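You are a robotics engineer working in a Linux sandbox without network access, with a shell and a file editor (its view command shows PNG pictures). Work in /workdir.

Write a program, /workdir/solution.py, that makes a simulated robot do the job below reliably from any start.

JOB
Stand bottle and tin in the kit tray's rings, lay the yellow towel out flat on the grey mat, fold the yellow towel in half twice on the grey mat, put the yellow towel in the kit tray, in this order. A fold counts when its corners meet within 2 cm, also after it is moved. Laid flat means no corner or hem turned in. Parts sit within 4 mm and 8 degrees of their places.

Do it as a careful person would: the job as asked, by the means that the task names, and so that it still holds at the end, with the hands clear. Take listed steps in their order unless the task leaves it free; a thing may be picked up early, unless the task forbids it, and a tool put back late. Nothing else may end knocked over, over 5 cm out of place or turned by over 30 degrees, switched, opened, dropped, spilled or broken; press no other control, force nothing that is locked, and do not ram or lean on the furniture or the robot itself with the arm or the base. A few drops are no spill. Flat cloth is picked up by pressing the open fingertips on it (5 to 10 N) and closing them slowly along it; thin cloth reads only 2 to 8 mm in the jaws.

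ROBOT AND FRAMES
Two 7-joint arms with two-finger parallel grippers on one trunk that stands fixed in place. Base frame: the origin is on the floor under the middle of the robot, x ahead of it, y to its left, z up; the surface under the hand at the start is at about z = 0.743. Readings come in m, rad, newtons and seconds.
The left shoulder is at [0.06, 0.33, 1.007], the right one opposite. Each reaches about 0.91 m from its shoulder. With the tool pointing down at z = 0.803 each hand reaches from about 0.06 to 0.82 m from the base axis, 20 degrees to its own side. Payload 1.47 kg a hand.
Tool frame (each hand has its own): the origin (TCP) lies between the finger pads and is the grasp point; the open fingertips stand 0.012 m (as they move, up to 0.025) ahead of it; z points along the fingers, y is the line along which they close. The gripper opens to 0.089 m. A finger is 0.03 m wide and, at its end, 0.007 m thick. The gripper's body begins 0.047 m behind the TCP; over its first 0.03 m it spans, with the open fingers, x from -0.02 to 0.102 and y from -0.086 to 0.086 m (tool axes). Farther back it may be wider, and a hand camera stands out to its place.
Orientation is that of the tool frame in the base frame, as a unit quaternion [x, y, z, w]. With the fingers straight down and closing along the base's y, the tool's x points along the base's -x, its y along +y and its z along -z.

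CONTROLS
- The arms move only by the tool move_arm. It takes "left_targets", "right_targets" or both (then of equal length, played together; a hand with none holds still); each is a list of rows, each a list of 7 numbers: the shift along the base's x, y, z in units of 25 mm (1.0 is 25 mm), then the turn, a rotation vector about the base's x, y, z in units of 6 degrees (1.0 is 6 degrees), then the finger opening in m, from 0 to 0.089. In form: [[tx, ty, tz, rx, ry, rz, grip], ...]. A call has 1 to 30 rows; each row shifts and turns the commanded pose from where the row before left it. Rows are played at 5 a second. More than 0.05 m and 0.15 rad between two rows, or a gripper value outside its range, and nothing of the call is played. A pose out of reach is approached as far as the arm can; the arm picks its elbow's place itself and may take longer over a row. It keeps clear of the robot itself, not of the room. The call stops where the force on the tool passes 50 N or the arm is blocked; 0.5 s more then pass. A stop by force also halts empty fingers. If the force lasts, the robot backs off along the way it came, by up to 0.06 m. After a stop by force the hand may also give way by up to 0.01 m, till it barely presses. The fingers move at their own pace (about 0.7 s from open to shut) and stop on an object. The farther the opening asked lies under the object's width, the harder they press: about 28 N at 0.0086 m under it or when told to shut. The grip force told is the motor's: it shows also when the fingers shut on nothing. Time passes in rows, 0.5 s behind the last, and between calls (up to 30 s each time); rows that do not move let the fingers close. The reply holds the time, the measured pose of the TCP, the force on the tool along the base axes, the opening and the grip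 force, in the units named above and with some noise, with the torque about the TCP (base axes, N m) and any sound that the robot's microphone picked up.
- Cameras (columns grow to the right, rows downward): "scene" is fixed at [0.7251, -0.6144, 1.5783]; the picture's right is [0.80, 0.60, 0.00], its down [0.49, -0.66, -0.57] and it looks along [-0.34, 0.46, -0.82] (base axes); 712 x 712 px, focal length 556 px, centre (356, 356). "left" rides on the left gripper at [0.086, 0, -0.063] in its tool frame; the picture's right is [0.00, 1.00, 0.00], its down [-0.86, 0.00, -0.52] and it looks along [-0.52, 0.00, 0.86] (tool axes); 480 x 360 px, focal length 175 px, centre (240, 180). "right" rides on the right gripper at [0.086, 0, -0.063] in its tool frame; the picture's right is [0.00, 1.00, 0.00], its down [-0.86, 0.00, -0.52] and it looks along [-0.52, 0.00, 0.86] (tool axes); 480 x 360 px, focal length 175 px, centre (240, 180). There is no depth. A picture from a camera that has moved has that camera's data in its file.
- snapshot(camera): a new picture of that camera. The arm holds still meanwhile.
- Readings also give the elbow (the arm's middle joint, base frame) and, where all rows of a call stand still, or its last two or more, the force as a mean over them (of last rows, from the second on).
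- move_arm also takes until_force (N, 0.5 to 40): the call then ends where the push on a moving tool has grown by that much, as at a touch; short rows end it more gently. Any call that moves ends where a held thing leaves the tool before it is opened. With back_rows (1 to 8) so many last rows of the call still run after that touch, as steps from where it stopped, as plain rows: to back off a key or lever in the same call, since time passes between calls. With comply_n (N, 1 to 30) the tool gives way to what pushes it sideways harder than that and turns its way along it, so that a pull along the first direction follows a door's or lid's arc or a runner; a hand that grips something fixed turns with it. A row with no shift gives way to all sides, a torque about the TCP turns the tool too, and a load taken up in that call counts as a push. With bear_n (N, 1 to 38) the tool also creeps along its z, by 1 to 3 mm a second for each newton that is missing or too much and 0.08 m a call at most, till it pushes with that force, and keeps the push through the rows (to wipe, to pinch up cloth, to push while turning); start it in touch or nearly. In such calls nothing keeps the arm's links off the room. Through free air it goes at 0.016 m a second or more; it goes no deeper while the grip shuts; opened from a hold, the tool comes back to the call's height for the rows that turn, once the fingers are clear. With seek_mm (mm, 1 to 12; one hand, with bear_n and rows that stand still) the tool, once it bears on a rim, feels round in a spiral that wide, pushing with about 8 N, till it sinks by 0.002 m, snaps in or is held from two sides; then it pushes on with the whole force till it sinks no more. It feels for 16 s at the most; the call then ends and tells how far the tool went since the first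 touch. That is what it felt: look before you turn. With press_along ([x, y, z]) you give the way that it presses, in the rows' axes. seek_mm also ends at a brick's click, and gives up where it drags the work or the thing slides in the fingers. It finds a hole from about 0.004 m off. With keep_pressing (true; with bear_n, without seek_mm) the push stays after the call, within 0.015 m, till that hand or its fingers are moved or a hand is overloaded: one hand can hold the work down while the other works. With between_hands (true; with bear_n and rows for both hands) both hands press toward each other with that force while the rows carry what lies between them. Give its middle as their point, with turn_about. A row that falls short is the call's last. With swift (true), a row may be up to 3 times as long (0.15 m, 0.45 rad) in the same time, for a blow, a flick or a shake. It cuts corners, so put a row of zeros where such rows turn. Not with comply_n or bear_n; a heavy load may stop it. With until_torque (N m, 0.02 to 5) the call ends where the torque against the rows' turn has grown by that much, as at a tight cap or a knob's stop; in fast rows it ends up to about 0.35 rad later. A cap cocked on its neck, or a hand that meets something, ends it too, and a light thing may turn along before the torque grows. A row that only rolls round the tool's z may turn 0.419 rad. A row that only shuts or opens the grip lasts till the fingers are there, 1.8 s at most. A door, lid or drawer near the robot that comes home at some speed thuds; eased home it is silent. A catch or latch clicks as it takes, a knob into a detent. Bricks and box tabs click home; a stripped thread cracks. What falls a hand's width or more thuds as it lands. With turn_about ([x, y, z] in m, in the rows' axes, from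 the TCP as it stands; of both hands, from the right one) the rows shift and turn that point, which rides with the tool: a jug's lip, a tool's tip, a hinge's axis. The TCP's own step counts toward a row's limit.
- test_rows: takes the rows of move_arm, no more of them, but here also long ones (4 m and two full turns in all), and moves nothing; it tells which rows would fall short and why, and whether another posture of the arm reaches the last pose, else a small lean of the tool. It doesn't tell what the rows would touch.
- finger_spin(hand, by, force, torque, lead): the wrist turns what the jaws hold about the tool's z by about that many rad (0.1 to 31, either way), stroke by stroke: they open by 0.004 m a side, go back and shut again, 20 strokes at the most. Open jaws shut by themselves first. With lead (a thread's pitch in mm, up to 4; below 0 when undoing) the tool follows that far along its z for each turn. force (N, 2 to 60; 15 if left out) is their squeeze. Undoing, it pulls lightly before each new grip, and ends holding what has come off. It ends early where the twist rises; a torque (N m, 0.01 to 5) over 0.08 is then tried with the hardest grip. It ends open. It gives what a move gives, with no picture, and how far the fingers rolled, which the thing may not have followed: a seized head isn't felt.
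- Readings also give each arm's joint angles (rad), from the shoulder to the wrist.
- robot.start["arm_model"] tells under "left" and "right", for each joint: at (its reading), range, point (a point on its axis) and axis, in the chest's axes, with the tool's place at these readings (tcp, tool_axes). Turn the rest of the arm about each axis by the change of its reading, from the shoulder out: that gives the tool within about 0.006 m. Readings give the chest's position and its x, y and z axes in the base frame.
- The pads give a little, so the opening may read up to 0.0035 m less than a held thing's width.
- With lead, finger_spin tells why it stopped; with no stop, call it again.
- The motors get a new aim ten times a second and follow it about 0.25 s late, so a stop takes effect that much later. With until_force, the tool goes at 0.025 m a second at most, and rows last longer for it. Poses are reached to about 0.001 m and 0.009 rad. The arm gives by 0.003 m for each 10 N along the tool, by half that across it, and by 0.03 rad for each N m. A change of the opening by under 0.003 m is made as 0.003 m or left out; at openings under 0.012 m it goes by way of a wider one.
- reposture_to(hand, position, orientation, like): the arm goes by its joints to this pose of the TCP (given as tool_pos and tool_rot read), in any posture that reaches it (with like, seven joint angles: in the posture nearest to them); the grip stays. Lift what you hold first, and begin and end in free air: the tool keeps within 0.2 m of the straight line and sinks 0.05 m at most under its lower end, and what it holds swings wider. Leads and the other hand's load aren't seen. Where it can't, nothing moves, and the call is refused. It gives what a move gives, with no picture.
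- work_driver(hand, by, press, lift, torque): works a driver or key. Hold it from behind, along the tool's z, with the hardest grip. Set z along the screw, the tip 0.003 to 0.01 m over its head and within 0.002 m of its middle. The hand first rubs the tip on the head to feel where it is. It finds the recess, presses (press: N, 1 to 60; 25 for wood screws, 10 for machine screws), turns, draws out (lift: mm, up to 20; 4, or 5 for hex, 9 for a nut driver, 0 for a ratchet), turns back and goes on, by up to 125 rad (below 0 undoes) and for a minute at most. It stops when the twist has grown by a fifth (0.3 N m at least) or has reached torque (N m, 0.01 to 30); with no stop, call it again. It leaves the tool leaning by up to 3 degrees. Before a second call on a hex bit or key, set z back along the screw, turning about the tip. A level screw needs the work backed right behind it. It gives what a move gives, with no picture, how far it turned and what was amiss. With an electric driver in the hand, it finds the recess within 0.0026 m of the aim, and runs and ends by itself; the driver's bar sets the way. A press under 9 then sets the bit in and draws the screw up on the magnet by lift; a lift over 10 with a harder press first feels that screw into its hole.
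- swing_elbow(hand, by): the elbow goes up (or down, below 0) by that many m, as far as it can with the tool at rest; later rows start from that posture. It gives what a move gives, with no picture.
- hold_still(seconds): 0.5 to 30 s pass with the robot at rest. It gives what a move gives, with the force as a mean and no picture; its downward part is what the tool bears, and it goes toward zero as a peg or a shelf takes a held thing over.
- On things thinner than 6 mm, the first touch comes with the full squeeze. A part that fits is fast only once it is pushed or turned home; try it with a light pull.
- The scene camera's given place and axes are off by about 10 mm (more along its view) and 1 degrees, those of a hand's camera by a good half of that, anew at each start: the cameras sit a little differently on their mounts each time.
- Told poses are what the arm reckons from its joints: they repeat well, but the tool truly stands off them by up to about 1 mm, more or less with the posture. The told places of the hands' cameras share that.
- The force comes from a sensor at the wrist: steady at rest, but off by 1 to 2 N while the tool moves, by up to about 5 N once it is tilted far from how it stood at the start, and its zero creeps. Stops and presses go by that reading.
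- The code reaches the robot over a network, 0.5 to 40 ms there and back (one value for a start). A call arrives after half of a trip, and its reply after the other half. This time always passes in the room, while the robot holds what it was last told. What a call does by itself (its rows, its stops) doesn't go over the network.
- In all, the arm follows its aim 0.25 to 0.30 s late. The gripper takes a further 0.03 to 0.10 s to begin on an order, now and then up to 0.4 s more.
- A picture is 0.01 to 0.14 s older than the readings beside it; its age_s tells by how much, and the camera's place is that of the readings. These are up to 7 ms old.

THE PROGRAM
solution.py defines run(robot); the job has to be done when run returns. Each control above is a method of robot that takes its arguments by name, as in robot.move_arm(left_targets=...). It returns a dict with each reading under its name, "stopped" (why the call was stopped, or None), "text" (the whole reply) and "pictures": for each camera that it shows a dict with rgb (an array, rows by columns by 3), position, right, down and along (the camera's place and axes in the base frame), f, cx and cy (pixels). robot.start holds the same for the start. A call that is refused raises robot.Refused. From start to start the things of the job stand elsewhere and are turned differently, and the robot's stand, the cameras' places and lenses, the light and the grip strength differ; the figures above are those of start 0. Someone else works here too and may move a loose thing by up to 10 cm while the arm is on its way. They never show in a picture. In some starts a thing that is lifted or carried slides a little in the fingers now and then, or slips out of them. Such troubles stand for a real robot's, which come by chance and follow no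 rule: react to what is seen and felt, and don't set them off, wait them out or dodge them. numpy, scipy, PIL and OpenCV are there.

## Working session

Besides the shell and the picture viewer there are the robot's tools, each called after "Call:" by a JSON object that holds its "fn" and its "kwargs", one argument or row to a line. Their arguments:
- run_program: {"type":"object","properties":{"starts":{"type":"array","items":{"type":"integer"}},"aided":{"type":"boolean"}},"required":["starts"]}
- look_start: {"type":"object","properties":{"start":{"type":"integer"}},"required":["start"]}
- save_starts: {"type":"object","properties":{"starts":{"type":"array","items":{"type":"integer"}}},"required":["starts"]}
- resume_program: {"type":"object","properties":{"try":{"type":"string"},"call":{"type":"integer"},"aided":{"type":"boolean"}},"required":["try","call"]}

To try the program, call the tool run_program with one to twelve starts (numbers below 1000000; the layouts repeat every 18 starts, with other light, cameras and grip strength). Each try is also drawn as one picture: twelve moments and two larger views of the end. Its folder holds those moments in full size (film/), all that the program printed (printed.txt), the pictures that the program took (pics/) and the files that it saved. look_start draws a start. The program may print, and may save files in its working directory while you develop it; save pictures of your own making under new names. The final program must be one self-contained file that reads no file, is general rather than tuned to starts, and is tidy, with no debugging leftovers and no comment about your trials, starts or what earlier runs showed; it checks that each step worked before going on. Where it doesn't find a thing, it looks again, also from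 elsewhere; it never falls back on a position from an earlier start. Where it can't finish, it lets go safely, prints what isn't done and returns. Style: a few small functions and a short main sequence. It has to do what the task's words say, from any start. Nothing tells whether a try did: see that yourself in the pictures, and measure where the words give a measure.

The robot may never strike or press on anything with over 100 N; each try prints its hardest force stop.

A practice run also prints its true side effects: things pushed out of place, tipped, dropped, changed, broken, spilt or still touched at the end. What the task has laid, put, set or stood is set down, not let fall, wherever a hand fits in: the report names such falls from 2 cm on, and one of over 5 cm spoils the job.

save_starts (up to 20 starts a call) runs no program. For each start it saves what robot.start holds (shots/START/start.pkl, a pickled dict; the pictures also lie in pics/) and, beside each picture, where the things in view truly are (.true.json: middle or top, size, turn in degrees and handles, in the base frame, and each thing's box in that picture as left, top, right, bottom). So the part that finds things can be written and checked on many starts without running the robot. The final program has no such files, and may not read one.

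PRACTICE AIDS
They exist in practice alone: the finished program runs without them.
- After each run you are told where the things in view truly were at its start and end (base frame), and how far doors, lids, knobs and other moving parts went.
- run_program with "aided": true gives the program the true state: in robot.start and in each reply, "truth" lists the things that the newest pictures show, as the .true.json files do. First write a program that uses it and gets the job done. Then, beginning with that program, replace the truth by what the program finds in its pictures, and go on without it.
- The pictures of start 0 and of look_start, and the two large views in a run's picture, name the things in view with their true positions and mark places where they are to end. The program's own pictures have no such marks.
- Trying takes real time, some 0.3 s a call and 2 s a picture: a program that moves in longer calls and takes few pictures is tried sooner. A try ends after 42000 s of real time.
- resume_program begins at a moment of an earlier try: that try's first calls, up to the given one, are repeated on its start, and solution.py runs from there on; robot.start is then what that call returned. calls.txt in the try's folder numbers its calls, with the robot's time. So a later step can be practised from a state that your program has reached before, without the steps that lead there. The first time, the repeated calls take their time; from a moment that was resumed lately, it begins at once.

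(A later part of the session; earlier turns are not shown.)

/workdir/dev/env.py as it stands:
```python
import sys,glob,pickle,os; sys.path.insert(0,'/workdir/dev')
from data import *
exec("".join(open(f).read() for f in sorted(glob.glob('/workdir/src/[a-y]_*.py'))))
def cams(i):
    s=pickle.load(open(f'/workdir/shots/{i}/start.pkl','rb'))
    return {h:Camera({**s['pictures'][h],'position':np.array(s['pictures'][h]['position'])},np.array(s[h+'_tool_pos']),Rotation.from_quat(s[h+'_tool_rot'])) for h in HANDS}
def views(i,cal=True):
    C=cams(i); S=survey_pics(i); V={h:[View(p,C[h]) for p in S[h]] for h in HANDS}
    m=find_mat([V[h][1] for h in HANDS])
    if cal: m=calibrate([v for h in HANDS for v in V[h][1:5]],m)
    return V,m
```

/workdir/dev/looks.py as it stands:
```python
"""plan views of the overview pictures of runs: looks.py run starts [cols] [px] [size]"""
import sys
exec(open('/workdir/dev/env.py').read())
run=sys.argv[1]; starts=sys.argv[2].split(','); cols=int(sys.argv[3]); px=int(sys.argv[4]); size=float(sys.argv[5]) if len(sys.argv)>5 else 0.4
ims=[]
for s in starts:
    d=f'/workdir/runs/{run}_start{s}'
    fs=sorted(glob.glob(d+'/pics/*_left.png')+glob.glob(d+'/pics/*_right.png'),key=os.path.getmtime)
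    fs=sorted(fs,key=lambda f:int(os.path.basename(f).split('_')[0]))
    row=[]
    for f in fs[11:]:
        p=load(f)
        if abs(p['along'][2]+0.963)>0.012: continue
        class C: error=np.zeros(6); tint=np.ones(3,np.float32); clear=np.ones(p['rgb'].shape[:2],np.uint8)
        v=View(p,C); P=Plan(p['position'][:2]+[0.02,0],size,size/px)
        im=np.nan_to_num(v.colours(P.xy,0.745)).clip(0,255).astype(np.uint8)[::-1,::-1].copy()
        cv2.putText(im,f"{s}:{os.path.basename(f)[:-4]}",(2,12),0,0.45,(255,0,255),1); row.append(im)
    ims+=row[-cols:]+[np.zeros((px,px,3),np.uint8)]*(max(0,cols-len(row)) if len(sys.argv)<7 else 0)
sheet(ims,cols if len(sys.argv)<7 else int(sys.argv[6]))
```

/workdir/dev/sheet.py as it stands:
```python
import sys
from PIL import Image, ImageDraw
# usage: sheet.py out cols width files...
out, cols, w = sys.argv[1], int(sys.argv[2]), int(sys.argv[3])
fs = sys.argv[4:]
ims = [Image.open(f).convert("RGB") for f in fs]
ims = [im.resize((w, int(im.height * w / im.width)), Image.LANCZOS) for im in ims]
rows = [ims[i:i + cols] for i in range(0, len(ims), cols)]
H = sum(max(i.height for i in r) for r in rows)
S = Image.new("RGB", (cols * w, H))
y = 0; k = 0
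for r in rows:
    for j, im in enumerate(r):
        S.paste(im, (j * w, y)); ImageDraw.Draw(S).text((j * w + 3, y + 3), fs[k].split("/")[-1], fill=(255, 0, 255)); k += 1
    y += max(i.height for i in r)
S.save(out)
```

```bash
cd /workdir && for s in 0 3 7 9; do echo == $s; sed '/===== spread/,$d' runs/057_start$s/log.txt | grep 'set down\|RIM\|LOST\|!!\|^ring\|seated' | cut -c1-160; done; sed -n 1,8p runs/057_start1/log.txt | grep again; for s in 1 2 6; do ls runs/057_start$s/pics/*.png | grep -v scene | sed 's/.*\///; s/.png//' | head -32 | tr '\n' ' '; echo; done
```

```text
== 0
   !! stop 61.7 stopped in row 9 (left hand): the held thing left the tool; the commanded pose is now the measured one
  LOST [true [.596 .054] .739 5]
  set down [-.0008 -.0006 .0004] [.1 .4 .3] [true [.312 -.126] .742 5]
  set down [.0004 .0005 .0003] [.2 . .4] [true [.485 -.065] .743 0]
ring [.4948 -.3569] .3333 [true [.407 -.358] .785 0] [.4084 -.3572 .8264]
  set down [-.0002 -.0002 -.0004] [-.2 .2 .5] [true [.493 -.358] .744 0]
seated? [.4944 -.358] [.4948 -.3569] [true [.493 -.358] .744 0]
ring [.4946 -.4566] .4667 [true [.408 -.455] .788 0] [.4089 -.4548 .875]
  set down [.0005 .0003 .0011] [-.6 -.1 -.3] [true [.493 -.457] .744 0]
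seated? [.4937 -.4568] [.4946 -.4566] [true [.493 -.457] .744 0]
== 3
  set down [.0007 -.0005 .0004] [.2 .5 .1] [true [.516 -.176] .743 1]
  set down [-.0001 -.0002 -.0005] [.1 -.1 .2] [true [.685 -.115] .743 0]
ring [.694 -.4061] .5 [true [.607 -.407] .784 0] [.6068 -.4074 .8263]
  set down [-.0001 -.0002 .0001] [-.3 . .] [true [.694 -.406] .744 0]
seated? [.6925 -.4051] [.694 -.4061] [true [.694 -.406] .744 0]
ring [.6942 -.5059] .55 [true [.609 -.505] .78 1] [.6092 -.5054 .8741]
  set down [.0006 -.0002 .0097] [-.2 .2 .1] [true [.694 -.506] .744 1]
  RIM [-.01 .] [. .2 .2] [.6942 -.5059] [[.548 -.463 .744] -90.0]
  set down [.0001 -.0003 .0094] [-.6 -.8 .5] [true [.694 -.504] .744 0]
  RIM [-.16 .02] [-.3 -.9 .5] [.6942 -.5039] [[.548 -.462 .744] -90.0]
  set down [-.0002 .0002 .0095] [-.1 -1. .] [true [.694 -.502] .744 0]
  RIM [.02 -.02] [. -.7 .3] [.6945 -.5019] [[.548 -.461 .744] -89.0]
  set down [.0003 -.0002 .0092] [. . -.3] [true [.693 -.503] .744 0]
  RIM [-.01 .] [-.4 .1 .2] [.6931 -.5033] [[.548 -.461 .744] -89.0]
  set down [.0006 -.0007 .0093] [-.2 .4 .4] [true [.693 -.502] .744 0]
  RIM [.04 .01] [.1 .1 .3] [.6931 -.5013] [[.548 -.461 .744] -89.0]
seated? [.6936 -.5021] [.6942 -.5059] [true [.694 -.504] .744 0]
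== 7
  LOST [true [.413 -.025] .743 0]
  set down [-.0003 -. .0004] [.7 -.1 .3] [true [.583 .033] .743 0]
   !! stop 106.5 stopped in row 6 (right hand): the held thing left the tool; the commanded pose is now the measured one
seated? [.577 .0039] [.5945 -.261] [true [.577 .005] .743 0]
ring [.5935 -.258] .3833 [true [.509 -.264] .785 1] [.5082 -.2635 .8265]
  set down [.0001 .0005 -.0009] [-.3 -.1 .] [true [.594 -.258] .744 1]
seated? [.594 -.2569] [.5935 -.258] [true [.594 -.258] .744 0]
ring [.5944 -.3583] .45 [true [.51 -.359] .787 0] [.5098 -.3587 .8748]
  set down [.0001 .0006 .0012] [. . -.5] [true [.595 -.358] .744 0]
seated? [.5943 -.3581] [.5944 -.3583] [true [.595 -.358] .744 0]
== 9
  set down [.0008 . .0002] [-.3 .6 .7] [true [.415 .026] .743 1]
  set down [.0002 -.0009 .0014] [-.3 .4 .1] [true [.584 .085] .743 0]
   !! stop 125.8 stopped in row 5 (right hand): the held thing left the tool; the commanded pose is now the measured one
seated? None [.5939 -.2084] [true [.586 .086] .743 0]
ring [.5931 -.2061] .5667 [true [.507 -.208] .784 1] [.5068 -.2073 .8264]
  set down [.0007 -.0001 .0001] [-.1 .1 .1] [true [.594 -.207] .744 1]
seated? [.5924 -.2042] [.5931 -.2061] [true [.594 -.206] .744 0]
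ring [.5934 -.3062] .5333 [true [.509 -.306] .787 1] [.5081 -.3053 .8743]
  set down [-.0004 -.0004 .0006] [-.1 .2 -.5] [true [.593 -.307] .744 1]
seated? [.5925 -.3058] [.5934 -.3062] [true [.593 -.307] .744 0]
  again None [true [.513 .303] .74 0]
  again None [true [.513 .303] .74 0]
  again None [true [.513 .303] .74 0]
000_left 000_right 003_left 007_right 013_left 016_left 018_left 021_left 028_right 031_right 033_right 036_right 044_left 047_left 051_left 054_left 058_left 060_left 065_left 067_left 072_left 074_left 079_left 081_left 086_left 090_left 092_left 097_left 099_left 104_left 106_left 111_left 
000_left 000_right 003_left 007_right 013_left 015_left 018_left 020_left 028_right 030_right 033_right 035_right 043_left 046_left 049_left 064_left 067_left 069_left 083_left 086_left 089_left 107_right 110_right 113_right 120_right 129_right 133_right 136_right 140_right 143_right 146_right 150_right 
000_left 000_right 003_left 007_right 013_left 015_left 018_left 020_left 027_right 030_right 032_right 035_right 043_left 046_left 048_left 063_left 066_left 068_left 086_right 090_right 092_right 104_right 108_right 112_right 115_right 118_right 122_right 125_right 128_right 132_right 137_left 151_right 
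```

```bash
cd /workdir && rm -f /tmp/a.png && python3 dev/sheet.py /tmp/a.png 3 480 runs/057_start1/pics/047_left.png runs/057_start1/pics/051_left.png runs/057_start2/pics/133_right.png runs/057_start2/pics/136_right.png runs/057_start6/pics/108_right.png runs/057_start6/pics/112_right.png runs/057_start2/pics/120_right.png runs/057_start2/pics/129_right.png $(ls runs/057_start0/pics/*_right.png | sed -n 13p)
```

```text
(no output)
```

View /tmp/a.png

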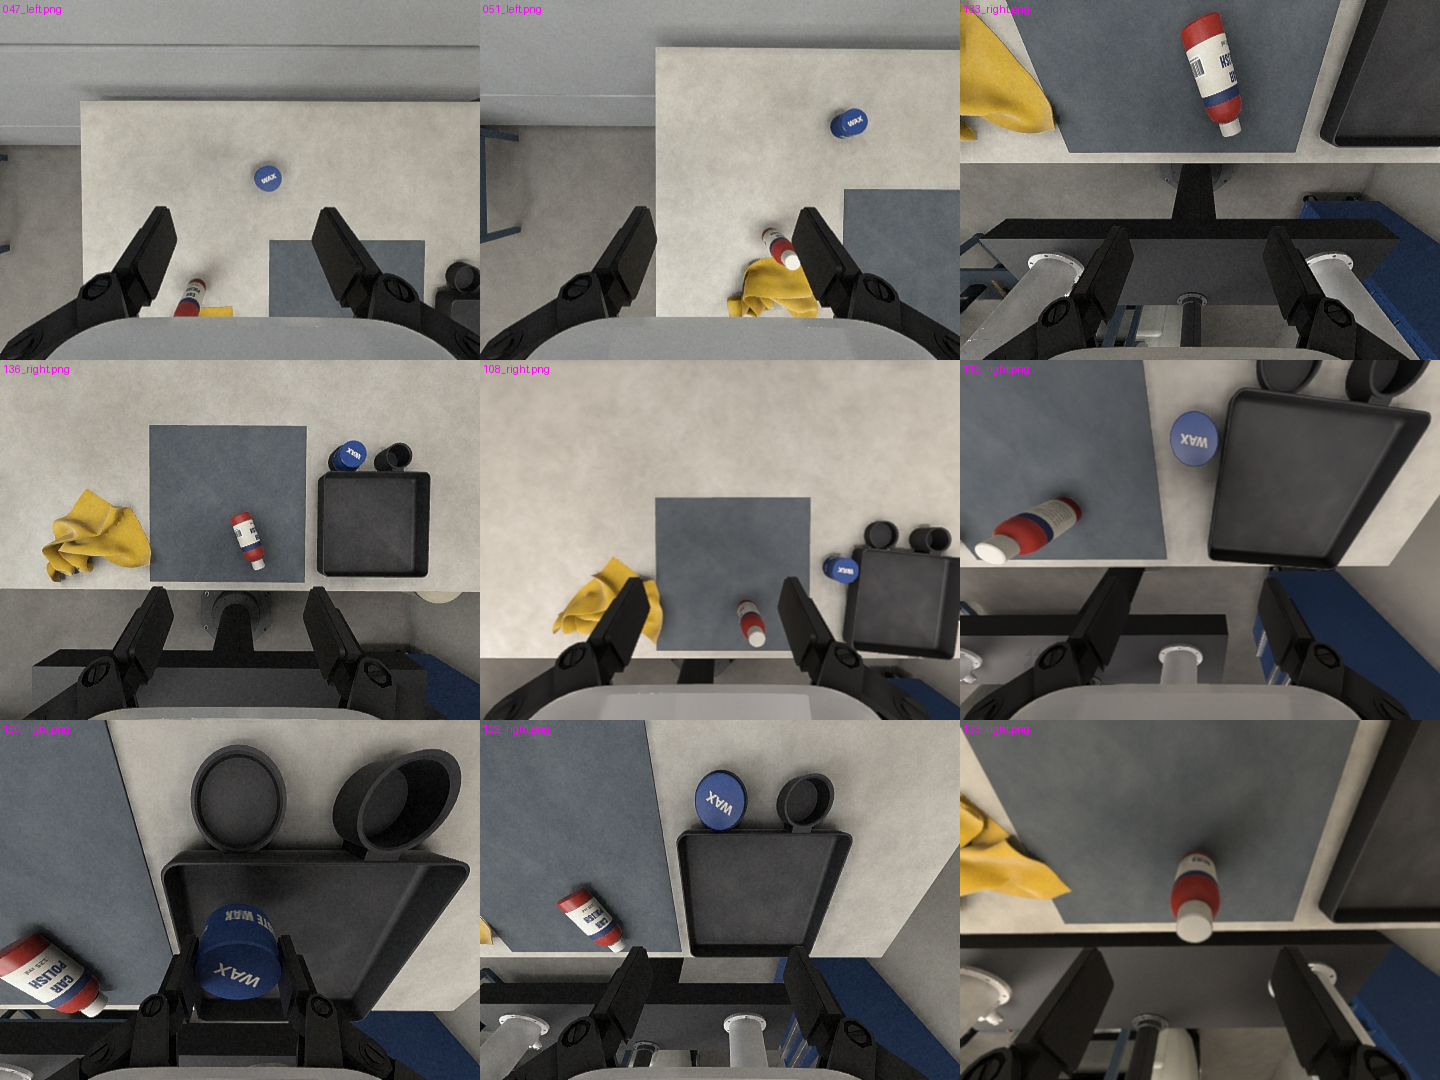

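```bash
cd /workdir && grep -A1 'pick right tin \[.6342' runs/057_start4/log.txt; for s in 0 1 3 7 9; do echo == $s; sed -n '/===== spread/,$p' runs/057_start$s/log.txt | grep -v '^again\|^corners\|@ hanging\|@ laid\|@ pinched' | sed -E 's/@ seen ([0-9.]+) \[\[.*\]\]/seen \1/; s/ \[[-.0-9]+ [-.0-9]+ [.0-9]+\]\]/]/g' | tr '\n' '|' | sed 's/|seen/\nseen/g; s/|=====/\n=====/g' | cut -c1-900; echo; done; rm -f /tmp/a.png; python3 dev/looks.py 057 0,1,3,7,9 7 228 0.42
```

```text
pick right tin [.6342 -.0145] [.6349 -.0138] -.
  again [.6334 -.0129] [true [.635 -.015] .743 0]
== 0
===== spread
seen 161.1 .32 .809 10:93|flat? [.1419 .2017] .025 [-.0701 .2871] 5.5|pinch [[left .0041]]|pinch [[right .0048]]|taut .2737 2.5
seen 223.7 .91 .769 |flat? [.2737 .2961] .0129 [-.0089 .0106] -2.0|pinch [[left .0024]]|pinch [[right .]]|pinch [[right .0024]]|taut .2723 3.7
seen 284.5 .84 .757 |flat? [.2405 .2981] .0044 [.0437 -.0001] .2475|pinch [[right .0024]]|pinch [[left .0024]]|taut .2767 4.6
seen 342.8 .86 .762 |flat? [.2494 .2982] .0097 [-.0388 .0001] .225|pinch [[right .0068]]|pinch [[left .0044]]|taut .2735 1.75
seen 410.9 .95 .768 |flat? [.276 .297] .0282 [.0024 -.0109] -3.2|pinch [[left .0027]]|pinch [[right .0024]]|taut .2733 3.1
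seen 466.9 .86 .761 |flat? [.2473 .298] .0135 [-.0406 -.0016] .3904|

== 1
===== spread
seen 150.8 .26 .795 10:99|flat? [.1243 .1825] .0478 [-.0432 .3293] -2.2|pinch [[left .0052]]|pinch [[right .01]]|taut .259 2.
seen 218.8 .84 .771 |flat? [.26 .2884] .0167 [.0146 -.0182] 10.4|pinch [[right .0032]]|pinch [[left .0052]]|taut .2739 3.2
seen 284.8 .98 .763 |flat? [.284 .299] .0199 [.0057 -.0065] -3.1|pinch [[left .0044]]|pinch [[right .0052]]|taut .2717 1.3
seen 347.2 .97 .768 |flat? [.2869 .2989] .0093 [-.0157 .0022] -.8816
===== fold_across|pinch [[left .0036] [right .0024]]|@ RESULT 384.9 [[.32 .096 .745] [.34 -.201 .745] [.309 -.187 .746]] .53 .758 21:34 30:16|sheet [[.3074 -.2012] [.4653 -.1964] [.4659 .0996] [.3223 .1115]] [.1507 .3044] .0154
===== fold_along|pinch [[right .0084]]|@ arched 409.6 [[.34 .066 .746] [.361 -.174 .746] [.329 -.172 .746]] .46 .785 21:32 30:26|clamp .004|@ clamped 419.6 [[.332 .052 .744] [.361 -.174 .746] [.328 -.17 .745]] .46 .778 21:33 30:33|@ RESULT 439.9 [[.326 .004 .744] [.367 .013 .744] [.332 .029 .744]] .28 .771 10:41 20:25 21:38 30:36 31:38 32:11|sheet [[.347 -.1336] [.4947 -.111] [.4811 .0434] [.3238 .0384]] [.1531 .1642] .0144
===== drag_to_tray|nip .002|@ nipped 450.6 [[.326 .004 .744] [.367 .013 .744] [.332 .029 .744]] .26 .779 10:41 20:25 21:38 30:36 31:38 32:11|@ RESULT 461.1 [[.325 -.31 .745] [.371 -.291 .745] [.35 -.262 .745]] .3 .773 10:49 20:54 21:35 30:59 31:37 32:6|sheet [[.3246 -.4382] [.4691 -.4502] [.5057 -.2855] [.3354 -.252]] [.159 .177] .022|

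== 3
===== spread
seen 171.8 .31 .801 |flat? [.1376 .195] .0341 [-.0321 .3036] -15.4|pinch [[left .0025]]|pinch [[right .002]]|taut .2927 2.5
seen 236.3 .85 .77 |flat? [.2533 .2981] .0337 [-.0194 .0155] .1744|pinch [[right .0047]]|pinch [[left .0032]]|taut .2723 2.4
seen 302.0 1. .751 |flat? [.2985 .2972] .0046 [.0053 .0005] .2882
===== fold_across|pinch [[left .0025] [right .0025]]|@ RESULT 336.1 [[.472 .006 .746] [.472 -.292 .745] [.474 -.294 .745]] .52 .755 21:2 30:3|sheet [[.4713 -.293] [.6191 -.2909] [.6191 .006] [.4667 .0072]] [.1501 .2986] .0059
===== fold_along|pinch [[right .008]]|@ arched 356.0 [[.498 -.024 .746] [.51 -.274 .746] [.508 -.285 .746]] .47 .779 21:11 30:18|   !! 358.2 left hand  : row 8 (row 8: the arm would meet the other arm; short by 0.014 m and 0.017 rad)|clamp .|@ clamped 361.0 [[.498 -.024 .746] [.51 -.274 .746] [.508 -.285 .746]] .47 .78 21:11 30:18|@ RESULT 380.5 [[.624 -.061 .762] [.537 -.085 .752] [.654 -.111 .745]] .24 .796 10:90 20:60 30:44 31:87 32:98|sheet [[.5126 -.1791] [.6647 -.209] [.7017 -.0664] [.5991 -.0101]] [.1345 .1676] .0281
===== drag_to_tray|nip .002|@ nipped 392.6 [[.623 -.059 .761] [.54 -.086 .757] [.654 -.111 .745]] .23 .795 10:87 20:62 30:41 31:86 32:98|@ RESULT 402.6 [[.508 -.376 .745] [.476 -.417 .748] [.62 -.319 .759]] .36 .796 10:52 30:92 32:49|sheet [[.4857 -.5918] [.6203 -.4834] [.6827 -.3093] [.4736 -.3291]] [.1834 .2199] .0525|

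== 7
===== spread
seen 166.9 .28 .809 |flat? [.1217 .1944] .0306 [-.0921 .2586] -15.3|pinch [[left .004]]|pinch [[right .0032]]|taut .26 2.5
seen 237.7 .96 .759 |flat? [.2871 .2955] .0084 [-.0183 .0002] .4578
===== fold_across|pinch [[left .0028] [right .006]]|@ RESULT 275.0 [[.386 .163 .744] [.373 -.132 .75] [.375 -.152 .747]] .53 .758 21:20 30:34|sheet [[.3712 -.1541] [.5161 -.1414] [.5098 .1521] [.3535 .1618]] [.1507 .3049] .0191
===== fold_along|pinch [[right .008]]|@ arched 299.4 [[.411 .14 .744] [.419 -.114 .75] [.419 -.138 .746]] .46 .775 21:24 30:39|clamp .0036|@ clamped 328.2 [[.398 .124 .746] [.409 -.094 .748] [.419 -.137 .746]] .45 .774 21:44 30:26|@ RESULT 346.3 [[.401 .075 .744] [.42 .012 .744] [.592 .099 .744]] .31 .789 10:65 31:97 32:96|sheet [[.4168 -.0763] [.5436 -.0534] [.6449 .1081] [.3991 .0695]] [.1888 .1592] .0379
===== drag_to_tray|nip .002|@ nipped 357.1 [[.402 .081 .744] [.416 .017 .744] [.592 .1 .744]] .31 .79 10:65 31:98 32:96|@ RESULT 369.4 [[.373 -.24 .745] [.385 -.267 .745] [.577 -.198 .743]] .37 .794 10:29 32:97|sheet [[.3724 -.268] [.4027 -.4827] [.632 -.195] [.4527 -.1697]] [.1594 .2474] .0934|

== 9
===== spread
seen 186.6 .34 .802 10:96|flat? [.1348 .1998] .0575 [-.0235 .2865] -10.0|pinch [[left .0039]]|pinch [[right .]]|pinch [[right .]]|   !! 228.6 right hand : row 1 (row 1: the arm would meet the other arm; short by 0.004 m and 0.0 rad)
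seen 238.6 .43 .793 10:99|flat? [.1738 .2055] .0359 [.0112 .3075] 4.1|refused right [.39 .24 .9 -131.5 -. . .09] it found no way there; nothing moved|   !! 243.3 right hand : row 19 (row 19: the arm would meet the other arm; short by 0.014 m and 0.017 rad)|pinch [[left .0048]]|pinch [[right .0028]]|taut .2833 1.5
seen 311.2 .61 .783 |flat? [.3012 .235] .1028 [.0506 .0085] -49.7|pinch [[right .0048]]|pinch [[left .0048]]|taut .2715 1.45
seen 376.6 .96 .761 |flat? [.2873 .2931] .0274 [.0109 .0023] .9123|pinch [[left .0025]]|pinch [[right .]]|   !! stop 401.3 stopped in row 2 (right hand): the held thing left the tool; the commanded pose is now the measured one|pinch [[right .0025]]|taut .2759 3.8
seen 437.6 .96 .764 |flat? [.2789 .2984] .0247 [-.0109 -.0065] 4.3|pinch [[right .0045]]|pinch [[left .0025]]|taut .2713 1.6
seen 498.0 1. .762 |flat? [.2887 .2981] .0214 [.0117 .0003] .7153|
```

View /tmp/a.png

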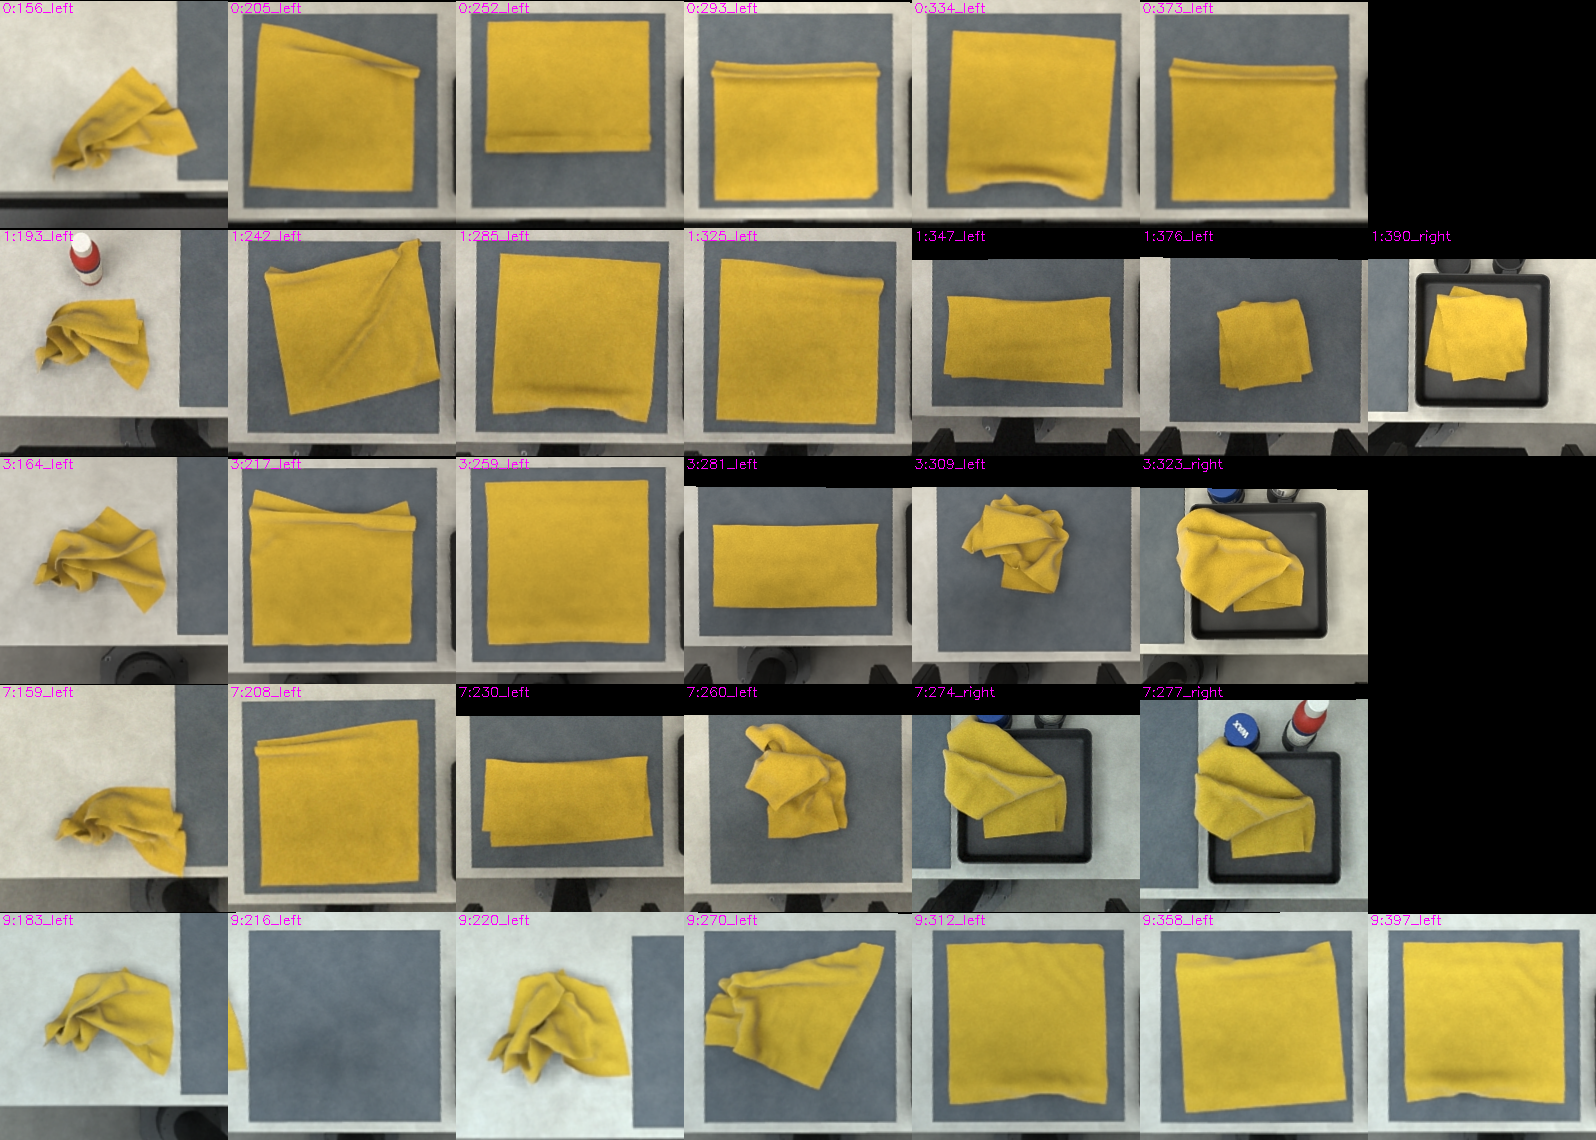

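```bash
cd /workdir
awk '$0 ~ /23[0-9]\.[0-9]|30[0-3]\.[0-9]/' runs/057_start3/calls.txt | head -20; grep -l unpinch runs/*/solution.py | head -3; head -5 runs/057_start3/log.txt | cut -c1-100; cat dev/xa.py | head -50
```

```text
194 230.2 s move_arm
195 232.2 s reposture_to
196 232.9 s move_arm
197 235.0 s reposture_to
198 236.3 s move_arm
199 236.3 s snapshot
200 236.5 s snapshot
201 239.2 s reposture_to
236 301.1 s reposture_to
237 302.0 s move_arm
238 302.0 s snapshot
239 302.1 s snapshot
runs/047_start0/solution.py
runs/047_start2/solution.py
runs/047_start3/solution.py
OPT {'bite': 0.02}
refused left [.45 .5 1.05 180.0 . . .09] it found no way there; nothing moved
mat [.5951 -.1437] .1441 [[.548 -.463 .744] -90.0]
pick left bottle [.8451 -.0141] [.8446 -.0156] -54.8
  again [.8444 -.0145] [true [.846 -.016] .74 0]
OVER = (0.04, 0.018, 12); PARAM = [(-1, dict(left=(90, 0.013, 0.036), right=(90, 0.013, 0.036))), (1, dict(left=(90, 0.010, 0.044), right=(90, 0.010, 0.044)))]
def run(robot):
    rig = resume(robot); known0(rig)
    table = Table(np.array([0.395, -0.095, 0.0]))
    rig.move({h: [shifted(rig, h, [0, 0], 0.12)] for h in HANDS})
    for forward, par in PARAM:
        c = np.array(truth(rig, "yellow towel")["own_corners"])[:, :2]
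        c = c[np.argsort(-forward * c[:, 0])[:2]]; c = dict(zip(HANDS, c[np.argsort(-c[:, 1])]))
        way = forward * table.axes[:, 0]
        chord = bearing(c["left"] - c["right"])
        spots, yaws, gs = {}, {}, {}
        for h in HANDS:
            phi, a, g = par[h]
            hem = -SIDE[h] * heading(chord); side = forward * across(heading(chord))
            d = hem * np.cos(np.radians(phi)) + side * np.sin(np.radians(phi))
            n = side * np.cos(np.radians(phi)) - hem * np.sin(np.radians(phi))
            yaw = nearest_turn(bearing(d) - 90, 180 * SIDE[h] + 80, 180)
            spots[h] = (c[h] + (a + g / 2) * d + 0.014 * np.cos(np.radians(2 * phi)) * n, yaw, 0, d)
            yaws[h] = yaw - chord; gs[h] = g
        def at(z): return {h: [tips(spots[h][0], z, spots[h][1], 0, gs[h])] for h in HANDS}
        rig.move(at(0.87)); rig.move(at(0.748), step=0.02); press(rig, HANDS, 7)
        rig.move({h: [shifted(rig, h, spots[h][3] * (gs[h] - g) / 2, grip=g) for g in (*np.linspace(gs[h], 0.013, 4)[1:], 0, 0)] for h in HANDS}, bear_n=7)
        log("gaps", [rig.gap(h) for h in HANDS]); mark(rig, "pinched")
        if not has_cloth(rig, *HANDS): return
        hold = Hold(rig, yaws, dict.fromkeys(HANDS, 0))
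        path = draping(table.middle + way * (TOWEL / 2 - 0.075), way, 0.26)
        hold.carry([(hold.middle - 0.03 * way, 0.85), (hold.middle - 0.1 * way, 1.0), (path[0][0], 1.05)], 90)
        hold.width -= 0.007
        hold.pull_taut(path[0][0], 1.05)
        mark(rig, "hanging")
        end = path[-1][0]
        hold.carry(path[:-2] + [(end + 0.005 * way, MAT_Z + OVER[0])], step=0.025)
        hold.carry([(end - OVER[1] * way, MAT_Z + 0.004)], step=0.012)
        mark(rig, "laid")
        rig.move({h: [shifted(rig, h, way * 0, 0.003, grip=0.03), shifted(rig, h, way * 0, 0.04), shifted(rig, h, way * 0.012, 0.04, grip=0)] for h in HANDS}, step=0.02)
        rig.look("right"); mark(rig, "open")
        c = np.array(truth(rig, "yellow towel")["own_corners"])[:, :2]
        c = c[np.argsort(-forward * c[:, 0])[:2]]; c = dict(zip(HANDS, c[np.argsort(-c[:, 1])]))
        rig.move({h: [tips(c[h] - 0.004 * way - [0, SIDE[h] * 0.02], z, rig.state(h)[3]) for z in (0.78, 0.748)] for h in HANDS}, step=0.015)
        press(rig, HANDS, 4); rig.look("right")
        rig.move({h: [shifted(rig, h, way * 0.07)] for h in HANDS}, bear_n=4, press_along=[0, 0, -1], step=0.01)
        rig.look("right"); mark(rig, "ironed")
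        rig.move({h: [shifted(rig, h, [0, 0], 0.12)] for h in HANDS}, step=0.02)
        rig.look("right")
        mark(rig, "free")
```

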